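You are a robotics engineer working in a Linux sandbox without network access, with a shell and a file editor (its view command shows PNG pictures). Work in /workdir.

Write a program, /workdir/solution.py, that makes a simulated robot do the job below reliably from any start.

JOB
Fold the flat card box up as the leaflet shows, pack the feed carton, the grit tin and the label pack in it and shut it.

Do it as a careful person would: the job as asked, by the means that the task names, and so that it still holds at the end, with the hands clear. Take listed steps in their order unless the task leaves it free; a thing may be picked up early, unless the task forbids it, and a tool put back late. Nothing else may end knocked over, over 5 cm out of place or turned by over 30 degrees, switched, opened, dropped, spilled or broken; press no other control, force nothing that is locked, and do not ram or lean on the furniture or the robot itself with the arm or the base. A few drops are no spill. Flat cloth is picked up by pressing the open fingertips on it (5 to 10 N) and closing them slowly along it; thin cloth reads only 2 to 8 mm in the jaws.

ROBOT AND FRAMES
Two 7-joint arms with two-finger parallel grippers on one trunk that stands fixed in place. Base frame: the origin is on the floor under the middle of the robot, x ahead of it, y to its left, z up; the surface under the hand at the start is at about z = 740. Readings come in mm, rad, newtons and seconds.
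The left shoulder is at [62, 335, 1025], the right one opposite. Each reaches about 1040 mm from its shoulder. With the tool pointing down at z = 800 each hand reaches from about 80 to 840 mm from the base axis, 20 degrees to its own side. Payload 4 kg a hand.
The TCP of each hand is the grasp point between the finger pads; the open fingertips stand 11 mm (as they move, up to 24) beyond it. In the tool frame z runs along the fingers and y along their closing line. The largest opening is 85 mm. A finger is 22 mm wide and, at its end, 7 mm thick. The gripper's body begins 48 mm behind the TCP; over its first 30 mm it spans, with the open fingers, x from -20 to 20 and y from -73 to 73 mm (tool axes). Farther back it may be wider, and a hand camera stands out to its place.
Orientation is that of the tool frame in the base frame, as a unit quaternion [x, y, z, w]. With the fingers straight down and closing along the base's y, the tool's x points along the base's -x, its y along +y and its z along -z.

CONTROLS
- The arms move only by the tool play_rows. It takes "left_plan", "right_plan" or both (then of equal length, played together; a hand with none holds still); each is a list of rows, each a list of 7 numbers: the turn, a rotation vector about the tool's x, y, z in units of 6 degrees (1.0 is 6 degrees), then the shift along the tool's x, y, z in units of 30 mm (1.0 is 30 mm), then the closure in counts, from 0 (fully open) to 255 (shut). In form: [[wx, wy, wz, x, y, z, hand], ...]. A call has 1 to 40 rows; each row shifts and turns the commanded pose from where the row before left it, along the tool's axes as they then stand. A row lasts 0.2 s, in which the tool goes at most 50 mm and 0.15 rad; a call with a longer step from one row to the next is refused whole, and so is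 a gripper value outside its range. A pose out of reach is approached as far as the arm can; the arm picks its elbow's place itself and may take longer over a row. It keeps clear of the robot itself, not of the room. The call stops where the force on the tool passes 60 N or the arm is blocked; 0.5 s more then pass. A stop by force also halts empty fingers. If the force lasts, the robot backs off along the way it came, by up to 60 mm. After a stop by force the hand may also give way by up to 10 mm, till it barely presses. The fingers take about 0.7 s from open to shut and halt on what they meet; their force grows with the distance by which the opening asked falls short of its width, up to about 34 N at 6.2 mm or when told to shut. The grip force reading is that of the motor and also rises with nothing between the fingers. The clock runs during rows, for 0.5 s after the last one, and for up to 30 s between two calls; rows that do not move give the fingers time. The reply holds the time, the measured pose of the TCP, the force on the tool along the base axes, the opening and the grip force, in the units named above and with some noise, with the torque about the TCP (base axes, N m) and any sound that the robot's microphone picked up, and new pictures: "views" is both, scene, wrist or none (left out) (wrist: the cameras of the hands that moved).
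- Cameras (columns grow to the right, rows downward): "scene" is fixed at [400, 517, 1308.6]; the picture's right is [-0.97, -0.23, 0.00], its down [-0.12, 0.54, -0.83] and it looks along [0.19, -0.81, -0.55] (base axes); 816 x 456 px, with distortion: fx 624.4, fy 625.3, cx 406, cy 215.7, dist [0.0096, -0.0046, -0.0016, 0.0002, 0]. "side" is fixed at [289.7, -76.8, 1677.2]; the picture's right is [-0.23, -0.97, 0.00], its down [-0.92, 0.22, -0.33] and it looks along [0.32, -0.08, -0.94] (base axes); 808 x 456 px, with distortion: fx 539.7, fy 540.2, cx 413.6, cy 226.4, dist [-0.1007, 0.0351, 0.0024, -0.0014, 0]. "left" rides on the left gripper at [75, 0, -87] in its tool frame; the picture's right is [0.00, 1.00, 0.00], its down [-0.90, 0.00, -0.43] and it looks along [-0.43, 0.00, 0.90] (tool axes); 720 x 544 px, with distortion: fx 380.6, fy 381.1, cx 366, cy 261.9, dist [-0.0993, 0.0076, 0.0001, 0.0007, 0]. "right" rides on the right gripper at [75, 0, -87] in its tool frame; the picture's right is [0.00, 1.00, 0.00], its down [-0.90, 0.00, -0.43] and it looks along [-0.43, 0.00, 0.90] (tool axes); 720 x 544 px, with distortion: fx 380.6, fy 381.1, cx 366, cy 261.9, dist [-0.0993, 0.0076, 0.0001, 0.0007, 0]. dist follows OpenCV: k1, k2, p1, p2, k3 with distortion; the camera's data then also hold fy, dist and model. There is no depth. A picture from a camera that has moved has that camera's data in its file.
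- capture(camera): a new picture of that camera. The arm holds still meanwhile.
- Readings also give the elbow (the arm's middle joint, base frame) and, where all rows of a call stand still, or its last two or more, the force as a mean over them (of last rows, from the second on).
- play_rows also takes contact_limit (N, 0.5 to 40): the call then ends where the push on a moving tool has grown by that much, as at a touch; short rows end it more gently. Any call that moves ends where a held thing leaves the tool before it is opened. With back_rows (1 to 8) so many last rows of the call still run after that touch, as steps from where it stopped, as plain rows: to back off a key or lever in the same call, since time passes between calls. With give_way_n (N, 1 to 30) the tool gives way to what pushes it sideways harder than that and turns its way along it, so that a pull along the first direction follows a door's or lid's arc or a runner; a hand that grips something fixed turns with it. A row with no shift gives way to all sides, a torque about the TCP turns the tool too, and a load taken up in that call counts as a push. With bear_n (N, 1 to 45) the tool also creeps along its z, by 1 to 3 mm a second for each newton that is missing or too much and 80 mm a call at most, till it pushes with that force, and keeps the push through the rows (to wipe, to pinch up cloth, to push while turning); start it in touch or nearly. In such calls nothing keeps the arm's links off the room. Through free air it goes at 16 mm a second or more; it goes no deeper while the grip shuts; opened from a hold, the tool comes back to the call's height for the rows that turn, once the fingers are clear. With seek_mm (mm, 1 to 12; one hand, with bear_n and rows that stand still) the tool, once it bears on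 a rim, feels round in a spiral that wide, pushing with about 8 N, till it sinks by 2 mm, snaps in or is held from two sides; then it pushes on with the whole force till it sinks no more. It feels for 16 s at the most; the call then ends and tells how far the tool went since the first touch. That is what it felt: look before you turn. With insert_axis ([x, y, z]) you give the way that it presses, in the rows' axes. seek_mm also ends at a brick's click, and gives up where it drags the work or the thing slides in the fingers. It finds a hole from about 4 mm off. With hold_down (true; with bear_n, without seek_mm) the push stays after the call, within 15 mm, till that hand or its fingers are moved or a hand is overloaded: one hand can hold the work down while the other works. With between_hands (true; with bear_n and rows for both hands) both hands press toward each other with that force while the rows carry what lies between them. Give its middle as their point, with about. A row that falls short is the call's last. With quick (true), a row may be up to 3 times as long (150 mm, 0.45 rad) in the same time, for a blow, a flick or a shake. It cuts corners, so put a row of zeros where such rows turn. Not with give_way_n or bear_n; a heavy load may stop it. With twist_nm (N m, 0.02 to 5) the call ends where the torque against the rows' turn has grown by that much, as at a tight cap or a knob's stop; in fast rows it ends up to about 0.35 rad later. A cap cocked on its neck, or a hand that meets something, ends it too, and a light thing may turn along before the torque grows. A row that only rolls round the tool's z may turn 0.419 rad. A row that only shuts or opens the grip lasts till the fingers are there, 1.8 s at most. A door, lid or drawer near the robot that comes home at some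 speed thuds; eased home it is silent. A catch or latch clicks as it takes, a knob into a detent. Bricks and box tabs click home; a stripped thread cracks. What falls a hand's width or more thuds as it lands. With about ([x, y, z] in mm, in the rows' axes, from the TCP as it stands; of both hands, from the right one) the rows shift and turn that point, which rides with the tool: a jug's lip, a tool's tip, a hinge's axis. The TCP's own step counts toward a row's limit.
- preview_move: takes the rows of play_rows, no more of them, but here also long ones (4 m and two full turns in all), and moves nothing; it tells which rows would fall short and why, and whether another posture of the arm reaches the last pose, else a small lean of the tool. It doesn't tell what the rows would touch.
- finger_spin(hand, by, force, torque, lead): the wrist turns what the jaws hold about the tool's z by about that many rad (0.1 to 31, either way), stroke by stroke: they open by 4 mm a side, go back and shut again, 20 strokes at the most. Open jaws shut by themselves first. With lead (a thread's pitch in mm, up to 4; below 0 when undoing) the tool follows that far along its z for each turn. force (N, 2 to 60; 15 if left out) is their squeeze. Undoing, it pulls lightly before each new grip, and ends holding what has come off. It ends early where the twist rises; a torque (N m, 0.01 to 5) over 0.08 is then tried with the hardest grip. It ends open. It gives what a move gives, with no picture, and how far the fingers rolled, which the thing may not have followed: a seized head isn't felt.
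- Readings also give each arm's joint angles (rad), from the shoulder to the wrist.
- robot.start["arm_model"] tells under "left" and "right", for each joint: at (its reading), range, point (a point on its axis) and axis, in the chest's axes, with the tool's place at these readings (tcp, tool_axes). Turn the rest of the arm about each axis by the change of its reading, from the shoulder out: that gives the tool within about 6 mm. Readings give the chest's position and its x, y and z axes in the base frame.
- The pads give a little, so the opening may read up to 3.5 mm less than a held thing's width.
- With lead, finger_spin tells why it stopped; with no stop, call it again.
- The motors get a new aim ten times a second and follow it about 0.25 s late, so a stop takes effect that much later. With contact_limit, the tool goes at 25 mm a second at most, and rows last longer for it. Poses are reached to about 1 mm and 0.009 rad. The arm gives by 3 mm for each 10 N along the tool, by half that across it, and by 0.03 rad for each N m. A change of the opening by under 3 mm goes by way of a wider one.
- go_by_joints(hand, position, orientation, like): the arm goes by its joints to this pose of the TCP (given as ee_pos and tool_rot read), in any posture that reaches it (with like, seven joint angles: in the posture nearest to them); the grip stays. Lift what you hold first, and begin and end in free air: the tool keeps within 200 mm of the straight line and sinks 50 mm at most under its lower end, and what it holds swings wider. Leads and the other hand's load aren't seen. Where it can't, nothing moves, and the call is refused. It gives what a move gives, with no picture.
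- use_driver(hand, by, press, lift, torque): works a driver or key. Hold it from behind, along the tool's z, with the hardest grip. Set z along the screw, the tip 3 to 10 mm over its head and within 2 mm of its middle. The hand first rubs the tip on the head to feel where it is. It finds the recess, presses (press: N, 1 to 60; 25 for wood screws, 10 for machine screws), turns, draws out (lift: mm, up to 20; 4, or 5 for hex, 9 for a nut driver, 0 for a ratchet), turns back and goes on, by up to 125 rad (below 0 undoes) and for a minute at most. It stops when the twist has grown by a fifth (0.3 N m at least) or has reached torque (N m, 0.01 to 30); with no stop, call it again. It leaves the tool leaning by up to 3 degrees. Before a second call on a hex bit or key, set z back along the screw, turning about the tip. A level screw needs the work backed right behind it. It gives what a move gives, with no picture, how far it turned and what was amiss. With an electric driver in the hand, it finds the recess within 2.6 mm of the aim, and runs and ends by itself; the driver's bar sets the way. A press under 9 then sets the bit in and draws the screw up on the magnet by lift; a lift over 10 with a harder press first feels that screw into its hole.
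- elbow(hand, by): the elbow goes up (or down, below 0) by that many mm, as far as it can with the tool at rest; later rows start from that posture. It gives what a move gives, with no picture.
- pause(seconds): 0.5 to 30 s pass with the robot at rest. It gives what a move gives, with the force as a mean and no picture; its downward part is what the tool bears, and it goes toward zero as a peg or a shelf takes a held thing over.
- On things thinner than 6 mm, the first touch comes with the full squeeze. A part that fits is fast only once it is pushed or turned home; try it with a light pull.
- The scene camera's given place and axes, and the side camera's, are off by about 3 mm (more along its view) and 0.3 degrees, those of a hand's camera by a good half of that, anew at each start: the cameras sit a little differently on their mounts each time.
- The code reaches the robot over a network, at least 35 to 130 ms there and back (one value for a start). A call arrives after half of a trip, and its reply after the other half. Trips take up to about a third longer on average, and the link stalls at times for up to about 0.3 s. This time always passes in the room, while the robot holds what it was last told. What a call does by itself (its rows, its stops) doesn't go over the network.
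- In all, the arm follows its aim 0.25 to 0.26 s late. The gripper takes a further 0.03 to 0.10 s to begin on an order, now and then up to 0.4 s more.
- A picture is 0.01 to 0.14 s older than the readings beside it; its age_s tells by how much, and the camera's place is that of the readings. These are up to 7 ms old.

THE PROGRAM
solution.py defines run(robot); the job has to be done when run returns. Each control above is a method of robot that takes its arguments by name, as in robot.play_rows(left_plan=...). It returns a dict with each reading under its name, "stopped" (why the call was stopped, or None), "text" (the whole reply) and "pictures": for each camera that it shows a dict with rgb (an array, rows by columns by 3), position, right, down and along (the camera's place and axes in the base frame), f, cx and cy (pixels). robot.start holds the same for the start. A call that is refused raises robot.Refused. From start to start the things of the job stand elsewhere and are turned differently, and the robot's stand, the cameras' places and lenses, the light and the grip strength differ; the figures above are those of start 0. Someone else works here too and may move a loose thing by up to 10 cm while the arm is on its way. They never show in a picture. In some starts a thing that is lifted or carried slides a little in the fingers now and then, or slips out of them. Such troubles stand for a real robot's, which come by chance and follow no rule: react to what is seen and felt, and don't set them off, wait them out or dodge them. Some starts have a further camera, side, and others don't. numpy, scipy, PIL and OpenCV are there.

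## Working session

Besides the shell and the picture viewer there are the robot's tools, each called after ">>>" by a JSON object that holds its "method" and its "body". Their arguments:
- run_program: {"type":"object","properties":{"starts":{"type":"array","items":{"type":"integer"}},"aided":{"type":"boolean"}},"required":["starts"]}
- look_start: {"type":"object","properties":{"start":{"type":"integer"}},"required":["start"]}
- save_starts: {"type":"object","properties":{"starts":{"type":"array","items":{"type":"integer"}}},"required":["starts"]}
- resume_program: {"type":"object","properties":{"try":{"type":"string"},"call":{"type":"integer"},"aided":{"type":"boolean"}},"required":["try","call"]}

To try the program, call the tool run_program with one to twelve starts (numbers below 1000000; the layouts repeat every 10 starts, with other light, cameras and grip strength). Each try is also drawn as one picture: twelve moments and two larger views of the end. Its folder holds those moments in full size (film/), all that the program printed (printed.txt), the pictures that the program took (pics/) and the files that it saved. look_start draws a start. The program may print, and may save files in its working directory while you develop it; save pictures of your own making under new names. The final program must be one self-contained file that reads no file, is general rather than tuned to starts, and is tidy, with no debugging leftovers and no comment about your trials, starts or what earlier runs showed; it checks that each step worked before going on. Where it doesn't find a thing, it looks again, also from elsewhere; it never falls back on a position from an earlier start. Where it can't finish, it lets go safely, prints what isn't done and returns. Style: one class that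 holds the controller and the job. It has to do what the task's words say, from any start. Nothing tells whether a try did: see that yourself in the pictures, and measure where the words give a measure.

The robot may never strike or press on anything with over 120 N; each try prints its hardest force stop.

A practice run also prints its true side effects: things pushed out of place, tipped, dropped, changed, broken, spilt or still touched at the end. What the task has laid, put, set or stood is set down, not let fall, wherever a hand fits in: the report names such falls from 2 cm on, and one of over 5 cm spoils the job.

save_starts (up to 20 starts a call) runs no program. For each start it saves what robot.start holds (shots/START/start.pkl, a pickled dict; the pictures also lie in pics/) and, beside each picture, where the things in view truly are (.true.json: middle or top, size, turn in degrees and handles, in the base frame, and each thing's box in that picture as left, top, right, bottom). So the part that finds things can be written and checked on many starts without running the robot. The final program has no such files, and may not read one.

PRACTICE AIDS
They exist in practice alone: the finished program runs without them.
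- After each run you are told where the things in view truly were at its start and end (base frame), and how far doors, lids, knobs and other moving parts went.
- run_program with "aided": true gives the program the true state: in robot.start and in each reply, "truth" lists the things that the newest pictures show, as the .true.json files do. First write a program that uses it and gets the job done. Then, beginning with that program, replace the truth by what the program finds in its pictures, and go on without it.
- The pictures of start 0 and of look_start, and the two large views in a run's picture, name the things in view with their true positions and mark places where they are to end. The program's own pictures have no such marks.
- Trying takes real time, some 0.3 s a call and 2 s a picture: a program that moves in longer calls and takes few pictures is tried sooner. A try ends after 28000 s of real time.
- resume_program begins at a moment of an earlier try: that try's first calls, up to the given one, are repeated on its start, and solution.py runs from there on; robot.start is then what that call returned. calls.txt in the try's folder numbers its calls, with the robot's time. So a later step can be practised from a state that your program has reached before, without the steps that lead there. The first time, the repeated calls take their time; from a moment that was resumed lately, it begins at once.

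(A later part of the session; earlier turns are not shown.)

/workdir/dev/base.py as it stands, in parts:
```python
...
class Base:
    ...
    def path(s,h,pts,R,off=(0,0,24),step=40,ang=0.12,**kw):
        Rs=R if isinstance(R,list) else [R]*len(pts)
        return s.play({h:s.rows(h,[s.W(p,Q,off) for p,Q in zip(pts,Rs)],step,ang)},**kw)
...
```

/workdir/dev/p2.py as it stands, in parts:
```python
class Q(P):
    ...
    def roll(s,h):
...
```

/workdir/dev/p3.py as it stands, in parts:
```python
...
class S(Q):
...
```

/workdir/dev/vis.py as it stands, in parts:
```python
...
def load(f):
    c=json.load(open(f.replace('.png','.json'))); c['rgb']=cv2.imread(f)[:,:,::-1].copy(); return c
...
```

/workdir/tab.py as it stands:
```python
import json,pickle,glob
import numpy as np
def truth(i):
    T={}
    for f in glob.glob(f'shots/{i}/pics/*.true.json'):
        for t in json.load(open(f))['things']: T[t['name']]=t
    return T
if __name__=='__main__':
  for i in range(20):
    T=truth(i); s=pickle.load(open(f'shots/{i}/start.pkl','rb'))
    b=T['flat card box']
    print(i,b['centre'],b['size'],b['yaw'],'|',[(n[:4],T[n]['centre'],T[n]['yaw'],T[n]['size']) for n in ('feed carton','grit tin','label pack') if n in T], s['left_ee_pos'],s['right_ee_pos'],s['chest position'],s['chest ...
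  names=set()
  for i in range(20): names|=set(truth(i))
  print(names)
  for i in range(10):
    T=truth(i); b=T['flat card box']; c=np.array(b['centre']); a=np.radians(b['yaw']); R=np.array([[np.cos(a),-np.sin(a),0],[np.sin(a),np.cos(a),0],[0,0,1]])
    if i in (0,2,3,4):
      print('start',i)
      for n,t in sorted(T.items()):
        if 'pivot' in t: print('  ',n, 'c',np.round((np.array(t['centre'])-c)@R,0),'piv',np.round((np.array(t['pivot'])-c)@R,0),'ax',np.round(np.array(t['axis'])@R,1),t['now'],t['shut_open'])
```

View /workdir/pics/m.png

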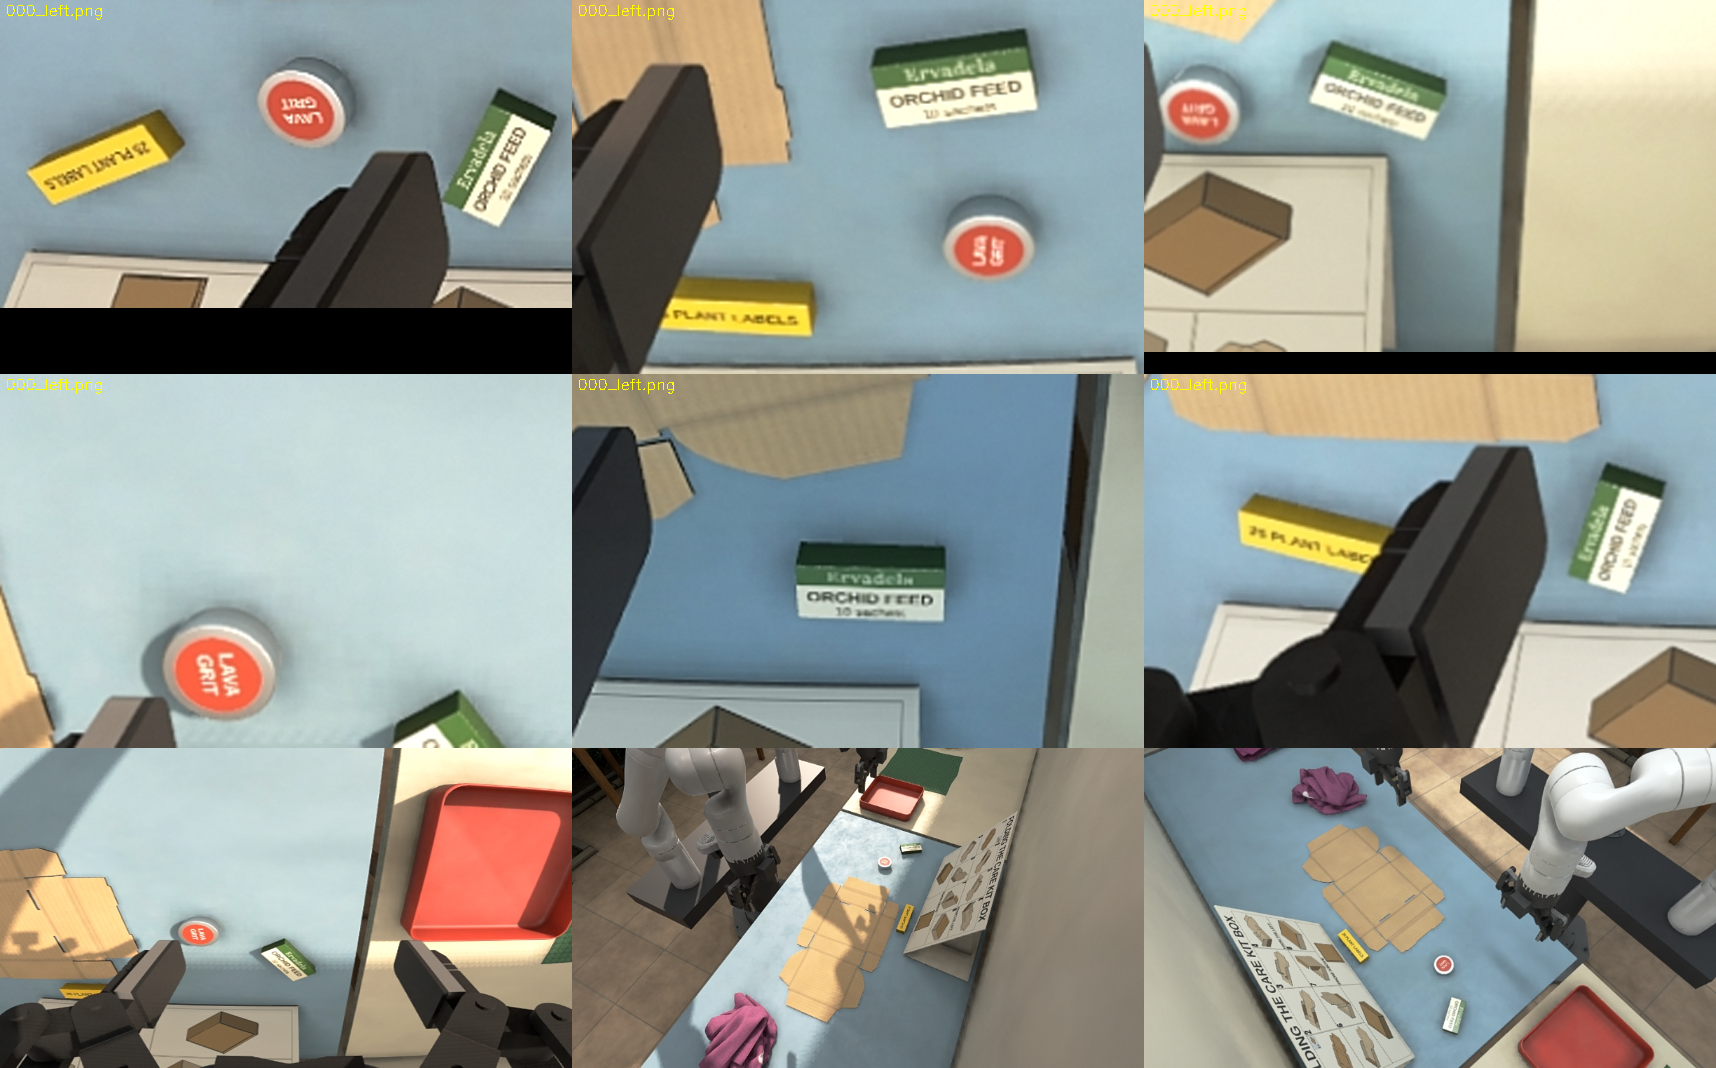

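```bash
mkdir -p /workdir/src; cd /workdir/src; cat > a_head.py <<'E'
"""Folds a flat card mailer box, packs three things in it and shuts it, with two arms.

Box frame (mm): origin on the table under the middle of the box floor, X across the blank away
from the robot, Y along it toward the lid, Z up. Angles are in degrees.
"""
import itertools
import re

import cv2
import numpy as np
from scipy.spatial.transform import Rotation

X, Y, Z = np.eye(3)
HANDS = ("left", "right")
SHOULDERS = {"left": np.array([62.0, 335.0, 1025.0]), "right": np.array([62.0, -335.0, 1025.0])}
WRIST_BACK = 309.5
ARM_REACH = 720.0
CARD = 3.0
WALL_TOP = 52.0

# Length, width and height of the things to pack, and where in the box each should best lie.
ITEMS = {"feed carton": (75, 36, 18), "grit tin": (50, 50, 18), "label pack": (100, 26, 18)}
SPOTS = {"feed carton": (29, 24), "grit tin": (-41, 22), "label pack": (0, -34)}

# The part of the room that is mapped from above: least x and y, and the size.
MAP_CORNER = np.array([200.0, -760.0])
MAP_SIZE = np.array([840.0, 1320.0])


def sin(angle):
    return np.sin(np.radians(angle))


def cos(angle):
    return np.cos(np.radians(angle))


def unit(vector):
    return np.asarray(vector, float) / np.linalg.norm(vector)


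def turn(axis, angle):
    return cv2.Rodrigues(unit(axis) * np.radians(angle))[0]


def down(toward_y=0.0, toward_x=0.0):
    """The direction of a tool that points down and leans its tip toward Y and X."""
    return np.array([sin(toward_x), sin(toward_y) * cos(toward_x), -cos(toward_y) * cos(toward_x)])


def ray(angle):
    """The direction in the Y-Z plane that rises by the angle from Y."""
    return np.array([0.0, cos(angle), sin(angle)])


def fingertip_reach(gap):
    """How far the fingertips stand beyond the TCP at an opening."""
    return np.sqrt(57.5 ** 2 - (gap / 2 - 5.7) ** 2) - 33.6


def blank_panels():
    """The panels of the blank: parent, a point of the crease, the way to the free edge, outline."""
    def across(*rows):
        return [(x, y) for x, y in rows] + [(-x, y) for x, y in rows[::-1]]

    panels = {
        "floor": (None, None, None, across((81.5, -71.5), (81.5, 71.5))),
        "front wall": ("floor", -71.5 * Y, -Y, across((82.5, -71.5), (82.5, -120.5))),
        "wall top": ("front wall", -120.5 * Y, -Y, across((78, -120.5), (78, -127))),
        "inner wall": ("wall top", -127 * Y, -Y, across((78, -127), (76, -173.5))),
        "back wall": ("floor", 71.5 * Y, Y, across((81.5, 71.5), (81.5, 120.5))),
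        "lid": ("back wall", 120.5 * Y, Y, across((77, 120.5), (77, 253.5))),
        "flap": ("lid", 253.5 * Y, Y, across((72, 253.5), (60, 294.5))),
    }
    for name, sign in (("near", -1), ("far", 1)):
        out, side = sign * X, name + " side"
        for part, parent, crease, way, outline in (
                ("side", "floor", 81.5 * out, out, [(81.5, -68.5), (130, -68.5), (130, 68.5), (81.5, 68.5)]),
                ("front ear", side, -68.5 * Y, -Y,
                 [(84.5, -68.5), (128, -68.5), (128, -107.5), (118, -127.5), (84.5, -127.5)]),
                ("back ear", side, 68.5 * Y, Y, [(84.5, 68.5), (128, 68.5), (128, 104), (118, 124), (84.5, 124)]),
                ("tab", "inner wall", None, None, [(28, -173), (61, -173), (60, -176.5), (29, -176.5)]),
                ("wing", "lid", 77 * out, out,
                 [(77, 128), (85, 129), (95, 135), (102, 143), (110, 156), (118, 172), (118, 232), (77, 247)])):
            panels[f"{name} {part}"] = (parent, crease, way, [(sign * x, y) for x, y in outline])
    return panels


PANELS = blank_panels()


class BoxPacker:
    """The controller of both arms, the eyes and the job."""

E
cat > c_eyes.py <<'E'
    # ------------------------------------------------------------------ pictures

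    def make_view(self, hand, picture):
        """Takes the lens's distortion out of a picture and sorts its pixels by colour."""
        lens = np.array([[picture["f"], 0, picture["cx"]], [0, picture.get("fy", picture["f"]), picture["cy"]], [0, 0, 1]])
        pinhole = lens * [[0.9, 1, 1], [1, 0.9, 1], [1, 1, 1]]
        rgb = cv2.undistort(np.ascontiguousarray(picture["rgb"]), lens,
                            np.array(picture.get("dist", np.zeros(5)), float), None, pinhole)
        rgb = cv2.GaussianBlur(rgb.astype(np.float32), (0, 0), 0.7)
        red, green = np.moveaxis(-np.diff(np.log(rgb + 8), axis=2), 2, 0)
        light = rgb.max(axis=2)
        bluish = (red < -0.05) & (red > -0.4) & (green < 0.05) & (light > 70)
        if bluish.mean() > 0.03:
            self.table_colour[hand] = [np.median(part[bluish]) for part in (red, green, light)]
        table_red, table_green, table_light = self.table_colour[hand]
        warm = (red - table_red + green - table_green) / 0.7
        hue = red - table_red - green + table_green
        lit = light > 0.3 * table_light
        plain = lit & (hue > -0.3) & (hue < 0.2)
        leaf = (light > 0.12 * table_light) & (hue < -0.2) & (red - table_red < 0.12)
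        yellow = lit & ~leaf & (red - table_red > 0.1)
        pale = plain & (light > 0.75 * table_light)
        # Each map is +1 on its thing, -1 on what may lie round it and 0 where that can't be told.
        maps = {
            "box": np.where(plain, np.clip(2 * warm - 1, -1, 1), 0),
            "label pack": np.where(yellow, np.clip((-hue - 0.45) / 0.15, -1, 1), -1.0 * lit),
            "grit tin": np.where(lit, np.clip((hue - 0.3) / 0.15, -1, 1), 0),
            "feed carton": np.where(leaf, 1, np.where(pale, np.clip(2.2 - np.abs(warm - 0.57) / 0.12, -1, 1), -1.0 * plain)),
            "green": leaf,
        }
        return {"hand": hand, "lens": pinhole, "place": np.array(picture["position"], float),
                "axes": np.array([picture["right"], picture["down"], picture["along"]], float),
                "maps": {name: values.astype(np.float32) for name, values in maps.items()}}

    @staticmethod
    def project(view, points, state):
        """Pixels of base-frame points, with what is known of the camera's error on its mount."""
        error = np.array([state[view["hand"], i] for i in range(6)])
        local = (points - view["place"]) @ view["axes"].T - error[:3]
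        local = local + np.cross(np.radians(error[3:]), local)
        return (local @ view["lens"].T)[..., :2] / np.maximum(local[..., 2:], 10)

    @staticmethod
    def sample(values, pixels):
        pixels = pixels.astype(np.float32)
        return cv2.remap(values, pixels[..., 0], pixels[..., 1], cv2.INTER_LINEAR)

    def from_above(self, view, name, height, cell):
        """One of a view's maps laid on a level plane; rows run along x and columns along y."""
        grid = np.meshgrid(*[np.arange(a, a + n, cell) for a, n in zip(MAP_CORNER, MAP_SIZE)], indexing="ij")
        points = np.stack(grid + [np.full_like(grid[0], self.state["table"] + height)], axis=-1)
        return self.sample(view["maps"][name], self.project(view, points, self.state))

    # ------------------------------------------------------------------ models and their fit to pictures

    def frame(self, thing="box", state=None):
        """Origin and axes of a thing. The box's axes are mirrored where its lid lies to the right."""
        state = state or self.state
        axes = turn(Z, state[thing, "yaw"])
        if thing == "box":
            axes = axes * [self.mirror, 1, 1]
        return np.array([state[thing, "x"], state[thing, "y"], state["table"] + state[thing, "z"]]), axes

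    @staticmethod
    def folded(state):
        """The corners of each panel in the box frame, with the creases at the state's angles."""
        placed, solids = {None: (np.eye(3), np.zeros(3))}, {}
        for name, (parent, crease, way, outline) in PANELS.items():
            rotation, shift = placed[parent]
            if crease is not None:
                pivot, bend = crease + CARD / 2 * Z, turn(np.cross(way, Z), state[name])
                rotation, shift = rotation @ bend, shift + rotation @ (pivot - bend @ pivot)
            placed[name] = rotation, shift
            solids[name] = np.array([(x, y, z) for z in (0, CARD) for x, y in outline]) @ rotation.T + shift
        return solids

    def solids(self, thing, state=None, as_seen=True):
        """A thing as convex solids in the base frame. The tin is known by the red disc on its top."""
        state = state or self.state
        origin, axes = self.frame(thing, state)
        if thing == "box":
            parts = self.folded(state).values()
        elif thing == "grit tin":
            radius, levels = (19, [18]) if as_seen else (25, [0, 18])
            parts = [np.array([(radius * cos(a), radius * sin(a), z) for z in levels for a in range(0, 360, 20)])]
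        else:
            parts = [(np.array(list(itertools.product((-0.5, 0.5), (-0.5, 0.5), (0, 1)))) * ITEMS[thing])]
        return [origin + part @ axes.T for part in parts]

    @staticmethod
    def cover(shape, outlines):
        """The mask of the convex hulls of some sets of pixels."""
        mask = np.zeros(shape, np.uint8)
        for pixels in outlines:
            hull = cv2.convexHull(np.round(np.clip(pixels, -5000, 5000) * 8).astype(np.int32))
            cv2.fillConvexPoly(mask, hull, 1, shift=3)
        return mask

    def edge_matches(self, thing, view, span):
        """Looks across the model's outline for the thing's edge, up to span pixels away.

        Gives the corners that each point lies between, its share of the second, the outward
        normal and the way to the edge; and how many points the picture speaks against.
        """
        values = view["maps"][thing]
        outlines = [self.project(view, part, self.state) for part in self.solids(thing)]
        corners, found, first = np.vstack(outlines), [], 0
        for pixels in outlines:
            hull = cv2.convexHull(pixels.astype(np.float32), returnPoints=False).ravel()
            for a, b in zip(hull, np.roll(hull, -1)):
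                along = pixels[b] - pixels[a]
                count = int(min(np.linalg.norm(along), 600) / 5 + 0.7)
                normal = np.array([along[1], -along[0]]) / max(np.linalg.norm(along), 1e-6)
                found += [(first + a, first + b, (i + 0.5) / count, *normal) for i in range(count)]
            first += len(pixels)
        found = np.array(found).reshape(-1, 5)
        if not len(found):
            return np.zeros((0, 6)), 0
        share, normals = found[:, 2:3], found[:, 3:]
        points = corners[found[:, 0].astype(int)] * (1 - share) + corners[found[:, 1].astype(int)] * share
        line = points[:, None] + np.arange(-span - 5, span + 6)[:, None] * normals[:, None]
        middle = span + 5
        outer = self.sample(self.cover(values.shape, outlines), line[:, middle + 2:middle + 8]).max(axis=1) == 0
        windows = np.lib.stride_tricks.sliding_window_view(self.sample(values, line), 11, axis=1)
        inside, outside = windows[..., :3].mean(axis=2), windows[..., 8:].mean(axis=2)
        steep = windows[..., 2:5].mean(axis=2) - windows[..., 6:9].mean(axis=2)
        score = np.where((inside > 0.35) & (outside < -0.35), steep - 0.02 * np.abs(np.arange(-span, span + 1)), -9)
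        rows, best = np.arange(len(found)), score.argmax(axis=1)
        high, low = inside[rows, best], outside[rows, best]
        level = np.clip((windows[rows, best, 3:8] - low[:, None]) / np.maximum(high - low, 0.1)[:, None], 0, 1)
        good = outer & (score[rows, best] > 0.6)
        against = outer & ~good & ((inside[:, span] < -0.6) | (outside[:, span] > 0.8))
        return np.column_stack([found, best - span + level.sum(axis=1) - 2.5])[good], against.sum()

    def fit(self, thing, views, free=None, spans=(12, 6, 3, 3)):
        """Fits a thing's place, and the free values within their given spreads, to its outline.

        Gives the share of the visible outline that agrees.
        """
        spreads = {(thing, "x"): 20, (thing, "y"): 20, (thing, "yaw"): 10, **(free or {})}
        keys, scale = list(spreads), np.array(list(spreads.values()), float)
        start = np.array([self.state[key] for key in keys])
        for span in spans:
            states = [self.state] + [{**self.state, key: self.state[key] + 0.05} for key in keys]
            models = [np.vstack(self.solids(thing, state)) for state in states]
            slopes, misses, against = [], [], 0
            for view in views:
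                matches, wrong = self.edge_matches(thing, view, span)
                pixels = np.array([self.project(view, model, state) for model, state in zip(models, states)])
                moved, share = (pixels[1:] - pixels[0]) / 0.05, matches[:, 2:3]
                moved = moved[:, matches[:, 0].astype(int)] * (1 - share) + moved[:, matches[:, 1].astype(int)] * share
                slopes.append((moved * matches[:, 3:5]).sum(axis=2).T)
                misses.append(matches[:, 5])
                against += wrong
            slopes, misses = np.vstack(slopes), np.concatenate(misses)
            if len(misses) < (40 if thing == "box" else 10):
                return 0.0
            values, step = np.array([self.state[key] for key in keys]), np.zeros(len(keys))
            for _ in range(4):
                weights = 0.2 / (1 + ((misses - slopes @ step) / (span / 3)) ** 2)
                step = np.linalg.solve(slopes.T @ (slopes * weights[:, None]) + np.diag(scale ** -2),
                                       slopes.T @ (misses * weights) + (start - values) / scale ** 2)
            self.state.update(zip(keys, values + step))
        return float((np.abs(misses - slopes @ step) < 2.5).sum() / (len(misses) + against))

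    def search(self, thing, views, turns, within=None):
        """Slides and turns the thing's outline over the table and leaves it where it matches best."""
        cell, band, half, height = (4, 4, 90, CARD) if thing == "box" else (1.5, 5, 50, ITEMS[thing][2])
        height += self.state[thing, "z"]
        maps = np.array([self.from_above(view, thing, height, cell) for view in views])
        seen = np.pad(maps.sum(axis=0) / np.maximum((maps != 0).sum(axis=0), 1), half).astype(np.float32)
        allowed = np.ones(maps.shape[1:], bool)
        if thing == "feed carton":
            green = np.max([self.from_above(view, "green", height, cell) for view in views], axis=0)
            allowed = cv2.blur(green, (25, 25)) > 0.12
        origin, lens, best = self.frame(thing)[0], views[0]["place"], (-1.0, None, None)
        if within:
            rows, columns = np.indices(allowed.shape) * cell + (MAP_CORNER - origin[:2])[:, None, None]
            allowed &= np.hypot(rows, columns) < within
        for yaw in self.state[thing, "yaw"] + np.array(turns):
            outlines = []
            for part in self.solids(thing, {**self.state, (thing, "yaw"): yaw}):
                if thing == "box":
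                    part = lens + (part - lens) * (lens[2] - origin[2] - height) / (lens[2] - part[:, 2:])
                outlines.append(((part - origin)[:, :2] / cell + half)[:, ::-1])
            mask = self.cover((2 * half + 1,) * 2, outlines)
            disc = cv2.getStructuringElement(cv2.MORPH_ELLIPSE, (2 * band + 1,) * 2)
            inside, ring = mask - 0.7 * cv2.erode(mask, disc), cv2.dilate(mask, disc) - mask
            pattern = (inside / inside.sum() - ring / ring.sum()).astype(np.float32) / 2
            scores = np.where(allowed, cv2.matchTemplate(seen, pattern, cv2.TM_CCORR), -1)
            if scores.max() > best[0]:
                best = scores.max(), MAP_CORNER + cell * np.array(np.unravel_index(scores.argmax(), scores.shape)), yaw
        if best[0] < 0.3:
            return 0.0
        self.state.update({(thing, "x"): best[1][0], (thing, "y"): best[1][1], (thing, "yaw"): best[2]})
        return float(best[0])

E
cd ..; cat > dev/tv.py <<'E'
import sys,pickle,time; sys.path.insert(0,'.')
from tab import truth
exec(open('src/a_head.py').read()+open('src/c_eyes.py').read())
np.set_printoptions(precision=1,suppress=True,linewidth=200)
def new():
    b=BoxPacker(); b.table_colour={h:[-0.17,-0.06,170] for h in HANDS}; b.mirror=1
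    b.state={'table':740.,**{k:0. for k in PANELS},**{(h,i):0. for h in HANDS for i in range(6)},**{(t,k):0. for t in ['box',*ITEMS] for k in ('x','y','z','yaw')}}
    return b
if __name__=='__main__':
  for i in range(20):
    T=truth(i); s=pickle.load(open(f'shots/{i}/start.pkl','rb')); b=new(); t0=time.time()
    V=[b.make_view(h,s['pictures'][h]) for h in HANDS]
    sc=b.search('box',V,np.arange(0,360,4)); tb=T['flat card box']; out=f'{i} {sc:.2f}'
    st=dict(b.state)
    for v in V:
        b.state=dict(st); q=b.fit('box',[v],{'table':20}); S=b.state
        out+=f" | q{q:.2f} {np.array([S['box','x']-tb['centre'][0],S['box','y']-tb['centre'][1],S['table']-740,(S['box','yaw']-tb['yaw']+180)%360-180])}"
    b.state['table']=740.
    for n in ITEMS:
        sc=b.search(n,V,[0] if n=='grit tin' else np.arange(0,180,10)); q=b.fit(n,V,spans=(6,3,3)); S=b.state; t=T[n]
        out+=f" | {n[0]} {sc:.2f} {q:.2f} {np.array([S[n,'x']-t['centre'][0],S[n,'y']-t['centre'][1],0 if n=='grit tin' else (S[n,'yaw']-t['yaw']+90)%180-90]).round().astype(int)}"
    print(out,round(time.time()-t0,1))
E
python dev/tv.py
```

```text
Traceback (most recent call last):
  File "/workdir/dev/tv.py", line 13, in <module>
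    sc=b.search('box',V,np.arange(0,360,4)); tb=T['flat card box']; out=f'{i} {sc:.2f}'
  File "<string>", line 264, in search
  File "<string>", line 145, in from_above
TypeError: can only concatenate tuple (not "list") to tuple
```

```bash
cd /workdir; ls; ls src dev; cat src/a_head.py; cat src/c_eyes.py; cat dev/tv.py
```

```text
dev
pics
runs
shots
solution.py
src
start0
tab.py
dev:
base.py
col.py
e1.py
e10.py
e11.py
e12.py
e13.py
e14.py
e15.py
e16.py
e17.py
e18.py
e19.py
e2.py
e20.py
e21.py
e22.py
e23.py
e24.py
e25.py
e26.py
e27.py
e28.py
e29.py
e3.py
e30.py
e31.py
e32.py
e33.py
e34.py
e35.py
e36.py
e37.py
e4.py
e5.py
e6.py
e7.py
e8.py
e9.py
mont.py
p1.py
p2.py
p3.py
top.py
top2.py
tv.py
vis.py

src:
a_head.py
c_eyes.py
"""Folds a flat card mailer box, packs three things in it and shuts it, with two arms.

Box frame (mm): origin on the table under the middle of the box floor, X across the blank away
from the robot, Y along it toward the lid, Z up. Angles are in degrees.
"""
import itertools
import re

import cv2
import numpy as np
from scipy.spatial.transform import Rotation

X, Y, Z = np.eye(3)
HANDS = ("left", "right")
SHOULDERS = {"left": np.array([62.0, 335.0, 1025.0]), "right": np.array([62.0, -335.0, 1025.0])}
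WRIST_BACK = 309.5
ARM_REACH = 720.0
CARD = 3.0
WALL_TOP = 52.0

# Length, width and height of the things to pack, and where in the box each should best lie.
ITEMS = {"feed carton": (75, 36, 18), "grit tin": (50, 50, 18), "label pack": (100, 26, 18)}
SPOTS = {"feed carton": (29, 24), "grit tin": (-41, 22), "label pack": (0, -34)}

# The part of the room that is mapped from above: least x and y, and the size.
MAP_CORNER = np.array([200.0, -760.0])
MAP_SIZE = np.array([840.0, 1320.0])


def sin(angle):
    return np.sin(np.radians(angle))


def cos(angle):
    return np.cos(np.radians(angle))


def unit(vector):
    return np.asarray(vector, float) / np.linalg.norm(vector)


def turn(axis, angle):
    return cv2.Rodrigues(unit(axis) * np.radians(angle))[0]


def down(toward_y=0.0, toward_x=0.0):
    """The direction of a tool that points down and leans its tip toward Y and X."""
    return np.array([sin(toward_x), sin(toward_y) * cos(toward_x), -cos(toward_y) * cos(toward_x)])


def ray(angle):
    """The direction in the Y-Z plane that rises by the angle from Y."""
    return np.array([0.0, cos(angle), sin(angle)])


def fingertip_reach(gap):
    """How far the fingertips stand beyond the TCP at an opening."""
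    return np.sqrt(57.5 ** 2 - (gap / 2 - 5.7) ** 2) - 33.6


def blank_panels():
    """The panels of the blank: parent, a point of the crease, the way to the free edge, outline."""
    def across(*rows):
        return [(x, y) for x, y in rows] + [(-x, y) for x, y in rows[::-1]]

    panels = {
        "floor": (None, None, None, across((81.5, -71.5), (81.5, 71.5))),
        "front wall": ("floor", -71.5 * Y, -Y, across((82.5, -71.5), (82.5, -120.5))),
        "wall top": ("front wall", -120.5 * Y, -Y, across((78, -120.5), (78, -127))),
        "inner wall": ("wall top", -127 * Y, -Y, across((78, -127), (76, -173.5))),
        "back wall": ("floor", 71.5 * Y, Y, across((81.5, 71.5), (81.5, 120.5))),
        "lid": ("back wall", 120.5 * Y, Y, across((77, 120.5), (77, 253.5))),
        "flap": ("lid", 253.5 * Y, Y, across((72, 253.5), (60, 294.5))),
    }
    for name, sign in (("near", -1), ("far", 1)):
        out, side = sign * X, name + " side"
        for part, parent, crease, way, outline in (
                ("side", "floor", 81.5 * out, out, [(81.5, -68.5), (130, -68.5), (130, 68.5), (81.5, 68.5)]),
                ("front ear", side, -68.5 * Y, -Y,
                 [(84.5, -68.5), (128, -68.5), (128, -107.5), (118, -127.5), (84.5, -127.5)]),
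                ("back ear", side, 68.5 * Y, Y, [(84.5, 68.5), (128, 68.5), (128, 104), (118, 124), (84.5, 124)]),
                ("tab", "inner wall", None, None, [(28, -173), (61, -173), (60, -176.5), (29, -176.5)]),
                ("wing", "lid", 77 * out, out,
                 [(77, 128), (85, 129), (95, 135), (102, 143), (110, 156), (118, 172), (118, 232), (77, 247)])):
            panels[f"{name} {part}"] = (parent, crease, way, [(sign * x, y) for x, y in outline])
    return panels


PANELS = blank_panels()


class BoxPacker:
    """The controller of both arms, the eyes and the job."""

    # ------------------------------------------------------------------ pictures

    def make_view(self, hand, picture):
        """Takes the lens's distortion out of a picture and sorts its pixels by colour."""
        lens = np.array([[picture["f"], 0, picture["cx"]], [0, picture.get("fy", picture["f"]), picture["cy"]], [0, 0, 1]])
        pinhole = lens * [[0.9, 1, 1], [1, 0.9, 1], [1, 1, 1]]
        rgb = cv2.undistort(np.ascontiguousarray(picture["rgb"]), lens,
                            np.array(picture.get("dist", np.zeros(5)), float), None, pinhole)
        rgb = cv2.GaussianBlur(rgb.astype(np.float32), (0, 0), 0.7)
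        red, green = np.moveaxis(-np.diff(np.log(rgb + 8), axis=2), 2, 0)
        light = rgb.max(axis=2)
        bluish = (red < -0.05) & (red > -0.4) & (green < 0.05) & (light > 70)
        if bluish.mean() > 0.03:
            self.table_colour[hand] = [np.median(part[bluish]) for part in (red, green, light)]
        table_red, table_green, table_light = self.table_colour[hand]
        warm = (red - table_red + green - table_green) / 0.7
        hue = red - table_red - green + table_green
        lit = light > 0.3 * table_light
        plain = lit & (hue > -0.3) & (hue < 0.2)
        leaf = (light > 0.12 * table_light) & (hue < -0.2) & (red - table_red < 0.12)
        yellow = lit & ~leaf & (red - table_red > 0.1)
        pale = plain & (light > 0.75 * table_light)
        # Each map is +1 on its thing, -1 on what may lie round it and 0 where that can't be told.
        maps = {
            "box": np.where(plain, np.clip(2 * warm - 1, -1, 1), 0),
            "label pack": np.where(yellow, np.clip((-hue - 0.45) / 0.15, -1, 1), -1.0 * lit),
            "grit tin": np.where(lit, np.clip((hue - 0.3) / 0.15, -1, 1), 0),
            "feed carton": np.where(leaf, 1, np.where(pale, np.clip(2.2 - np.abs(warm - 0.57) / 0.12, -1, 1), -1.0 * plain)),
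            "green": leaf,
        }
        return {"hand": hand, "lens": pinhole, "place": np.array(picture["position"], float),
                "axes": np.array([picture["right"], picture["down"], picture["along"]], float),
                "maps": {name: values.astype(np.float32) for name, values in maps.items()}}

    @staticmethod
    def project(view, points, state):
        """Pixels of base-frame points, with what is known of the camera's error on its mount."""
        error = np.array([state[view["hand"], i] for i in range(6)])
        local = (points - view["place"]) @ view["axes"].T - error[:3]
        local = local + np.cross(np.radians(error[3:]), local)
        return (local @ view["lens"].T)[..., :2] / np.maximum(local[..., 2:], 10)

    @staticmethod
    def sample(values, pixels):
        pixels = pixels.astype(np.float32)
        return cv2.remap(values, pixels[..., 0], pixels[..., 1], cv2.INTER_LINEAR)

    def from_above(self, view, name, height, cell):
        """One of a view's maps laid on a level plane; rows run along x and columns along y."""
        grid = np.meshgrid(*[np.arange(a, a + n, cell) for a, n in zip(MAP_CORNER, MAP_SIZE)], indexing="ij")
        points = np.stack(grid + [np.full_like(grid[0], self.state["table"] + height)], axis=-1)
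        return self.sample(view["maps"][name], self.project(view, points, self.state))

    # ------------------------------------------------------------------ models and their fit to pictures

    def frame(self, thing="box", state=None):
        """Origin and axes of a thing. The box's axes are mirrored where its lid lies to the right."""
        state = state or self.state
        axes = turn(Z, state[thing, "yaw"])
        if thing == "box":
            axes = axes * [self.mirror, 1, 1]
        return np.array([state[thing, "x"], state[thing, "y"], state["table"] + state[thing, "z"]]), axes

    @staticmethod
    def folded(state):
        """The corners of each panel in the box frame, with the creases at the state's angles."""
        placed, solids = {None: (np.eye(3), np.zeros(3))}, {}
        for name, (parent, crease, way, outline) in PANELS.items():
            rotation, shift = placed[parent]
            if crease is not None:
                pivot, bend = crease + CARD / 2 * Z, turn(np.cross(way, Z), state[name])
                rotation, shift = rotation @ bend, shift + rotation @ (pivot - bend @ pivot)
            placed[name] = rotation, shift
            solids[name] = np.array([(x, y, z) for z in (0, CARD) for x, y in outline]) @ rotation.T + shift
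        return solids

    def solids(self, thing, state=None, as_seen=True):
        """A thing as convex solids in the base frame. The tin is known by the red disc on its top."""
        state = state or self.state
        origin, axes = self.frame(thing, state)
        if thing == "box":
            parts = self.folded(state).values()
        elif thing == "grit tin":
            radius, levels = (19, [18]) if as_seen else (25, [0, 18])
            parts = [np.array([(radius * cos(a), radius * sin(a), z) for z in levels for a in range(0, 360, 20)])]
        else:
            parts = [(np.array(list(itertools.product((-0.5, 0.5), (-0.5, 0.5), (0, 1)))) * ITEMS[thing])]
        return [origin + part @ axes.T for part in parts]

    @staticmethod
    def cover(shape, outlines):
        """The mask of the convex hulls of some sets of pixels."""
        mask = np.zeros(shape, np.uint8)
        for pixels in outlines:
            hull = cv2.convexHull(np.round(np.clip(pixels, -5000, 5000) * 8).astype(np.int32))
            cv2.fillConvexPoly(mask, hull, 1, shift=3)
        return mask

    def edge_matches(self, thing, view, span):
        """Looks across the model's outline for the thing's edge, up to span pixels away.

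        Gives the corners that each point lies between, its share of the second, the outward
        normal and the way to the edge; and how many points the picture speaks against.
        """
        values = view["maps"][thing]
        outlines = [self.project(view, part, self.state) for part in self.solids(thing)]
        corners, found, first = np.vstack(outlines), [], 0
        for pixels in outlines:
            hull = cv2.convexHull(pixels.astype(np.float32), returnPoints=False).ravel()
            for a, b in zip(hull, np.roll(hull, -1)):
                along = pixels[b] - pixels[a]
                count = int(min(np.linalg.norm(along), 600) / 5 + 0.7)
                normal = np.array([along[1], -along[0]]) / max(np.linalg.norm(along), 1e-6)
                found += [(first + a, first + b, (i + 0.5) / count, *normal) for i in range(count)]
            first += len(pixels)
        found = np.array(found).reshape(-1, 5)
        if not len(found):
            return np.zeros((0, 6)), 0
        share, normals = found[:, 2:3], found[:, 3:]
        points = corners[found[:, 0].astype(int)] * (1 - share) + corners[found[:, 1].astype(int)] * share
        line = points[:, None] + np.arange(-span - 5, span + 6)[:, None] * normals[:, None]
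        middle = span + 5
        outer = self.sample(self.cover(values.shape, outlines), line[:, middle + 2:middle + 8]).max(axis=1) == 0
        windows = np.lib.stride_tricks.sliding_window_view(self.sample(values, line), 11, axis=1)
        inside, outside = windows[..., :3].mean(axis=2), windows[..., 8:].mean(axis=2)
        steep = windows[..., 2:5].mean(axis=2) - windows[..., 6:9].mean(axis=2)
        score = np.where((inside > 0.35) & (outside < -0.35), steep - 0.02 * np.abs(np.arange(-span, span + 1)), -9)
        rows, best = np.arange(len(found)), score.argmax(axis=1)
        high, low = inside[rows, best], outside[rows, best]
        level = np.clip((windows[rows, best, 3:8] - low[:, None]) / np.maximum(high - low, 0.1)[:, None], 0, 1)
        good = outer & (score[rows, best] > 0.6)
        against = outer & ~good & ((inside[:, span] < -0.6) | (outside[:, span] > 0.8))
        return np.column_stack([found, best - span + level.sum(axis=1) - 2.5])[good], against.sum()

    def fit(self, thing, views, free=None, spans=(12, 6, 3, 3)):
        """Fits a thing's place, and the free values within their given spreads, to its outline.

        Gives the share of the visible outline that agrees.
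        """
        spreads = {(thing, "x"): 20, (thing, "y"): 20, (thing, "yaw"): 10, **(free or {})}
        keys, scale = list(spreads), np.array(list(spreads.values()), float)
        start = np.array([self.state[key] for key in keys])
        for span in spans:
            states = [self.state] + [{**self.state, key: self.state[key] + 0.05} for key in keys]
            models = [np.vstack(self.solids(thing, state)) for state in states]
            slopes, misses, against = [], [], 0
            for view in views:
                matches, wrong = self.edge_matches(thing, view, span)
                pixels = np.array([self.project(view, model, state) for model, state in zip(models, states)])
                moved, share = (pixels[1:] - pixels[0]) / 0.05, matches[:, 2:3]
                moved = moved[:, matches[:, 0].astype(int)] * (1 - share) + moved[:, matches[:, 1].astype(int)] * share
                slopes.append((moved * matches[:, 3:5]).sum(axis=2).T)
                misses.append(matches[:, 5])
                against += wrong
            slopes, misses = np.vstack(slopes), np.concatenate(misses)
            if len(misses) < (40 if thing == "box" else 10):
                return 0.0
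            values, step = np.array([self.state[key] for key in keys]), np.zeros(len(keys))
            for _ in range(4):
                weights = 0.2 / (1 + ((misses - slopes @ step) / (span / 3)) ** 2)
                step = np.linalg.solve(slopes.T @ (slopes * weights[:, None]) + np.diag(scale ** -2),
                                       slopes.T @ (misses * weights) + (start - values) / scale ** 2)
            self.state.update(zip(keys, values + step))
        return float((np.abs(misses - slopes @ step) < 2.5).sum() / (len(misses) + against))

    def search(self, thing, views, turns, within=None):
        """Slides and turns the thing's outline over the table and leaves it where it matches best."""
        cell, band, half, height = (4, 4, 90, CARD) if thing == "box" else (1.5, 5, 50, ITEMS[thing][2])
        height += self.state[thing, "z"]
        maps = np.array([self.from_above(view, thing, height, cell) for view in views])
        seen = np.pad(maps.sum(axis=0) / np.maximum((maps != 0).sum(axis=0), 1), half).astype(np.float32)
        allowed = np.ones(maps.shape[1:], bool)
        if thing == "feed carton":
            green = np.max([self.from_above(view, "green", height, cell) for view in views], axis=0)
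            allowed = cv2.blur(green, (25, 25)) > 0.12
        origin, lens, best = self.frame(thing)[0], views[0]["place"], (-1.0, None, None)
        if within:
            rows, columns = np.indices(allowed.shape) * cell + (MAP_CORNER - origin[:2])[:, None, None]
            allowed &= np.hypot(rows, columns) < within
        for yaw in self.state[thing, "yaw"] + np.array(turns):
            outlines = []
            for part in self.solids(thing, {**self.state, (thing, "yaw"): yaw}):
                if thing == "box":
                    part = lens + (part - lens) * (lens[2] - origin[2] - height) / (lens[2] - part[:, 2:])
                outlines.append(((part - origin)[:, :2] / cell + half)[:, ::-1])
            mask = self.cover((2 * half + 1,) * 2, outlines)
            disc = cv2.getStructuringElement(cv2.MORPH_ELLIPSE, (2 * band + 1,) * 2)
            inside, ring = mask - 0.7 * cv2.erode(mask, disc), cv2.dilate(mask, disc) - mask
            pattern = (inside / inside.sum() - ring / ring.sum()).astype(np.float32) / 2
            scores = np.where(allowed, cv2.matchTemplate(seen, pattern, cv2.TM_CCORR), -1)
            if scores.max() > best[0]:
                best = scores.max(), MAP_CORNER + cell * np.array(np.unravel_index(scores.argmax(), scores.shape)), yaw
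        if best[0] < 0.3:
            return 0.0
        self.state.update({(thing, "x"): best[1][0], (thing, "y"): best[1][1], (thing, "yaw"): best[2]})
        return float(best[0])

import sys,pickle,time; sys.path.insert(0,'.')
from tab import truth
exec(open('src/a_head.py').read()+open('src/c_eyes.py').read())
np.set_printoptions(precision=1,suppress=True,linewidth=200)
def new():
    b=BoxPacker(); b.table_colour={h:[-0.17,-0.06,170] for h in HANDS}; b.mirror=1
    b.state={'table':740.,**{k:0. for k in PANELS},**{(h,i):0. for h in HANDS for i in range(6)},**{(t,k):0. for t in ['box',*ITEMS] for k in ('x','y','z','yaw')}}
    return b
if __name__=='__main__':
  for i in range(20):
    T=truth(i); s=pickle.load(open(f'shots/{i}/start.pkl','rb')); b=new(); t0=time.time()
    V=[b.make_view(h,s['pictures'][h]) for h in HANDS]
    sc=b.search('box',V,np.arange(0,360,4)); tb=T['flat card box']; out=f'{i} {sc:.2f}'
    st=dict(b.state)
    for v in V:
        b.state=dict(st); q=b.fit('box',[v],{'table':20}); S=b.state
        out+=f" | q{q:.2f} {np.array([S['box','x']-tb['centre'][0],S['box','y']-tb['centre'][1],S['table']-740,(S['box','yaw']-tb['yaw']+180)%360-180])}"
    b.state['table']=740.
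    for n in ITEMS:
        sc=b.search(n,V,[0] if n=='grit tin' else np.arange(0,180,10)); q=b.fit(n,V,spans=(6,3,3)); S=b.state; t=T[n]
        out+=f" | {n[0]} {sc:.2f} {q:.2f} {np.array([S[n,'x']-t['centre'][0],S[n,'y']-t['centre'][1],0 if n=='grit tin' else (S[n,'yaw']-t['yaw']+90)%180-90]).round().astype(int)}"
    print(out,round(time.time()-t0,1))
```

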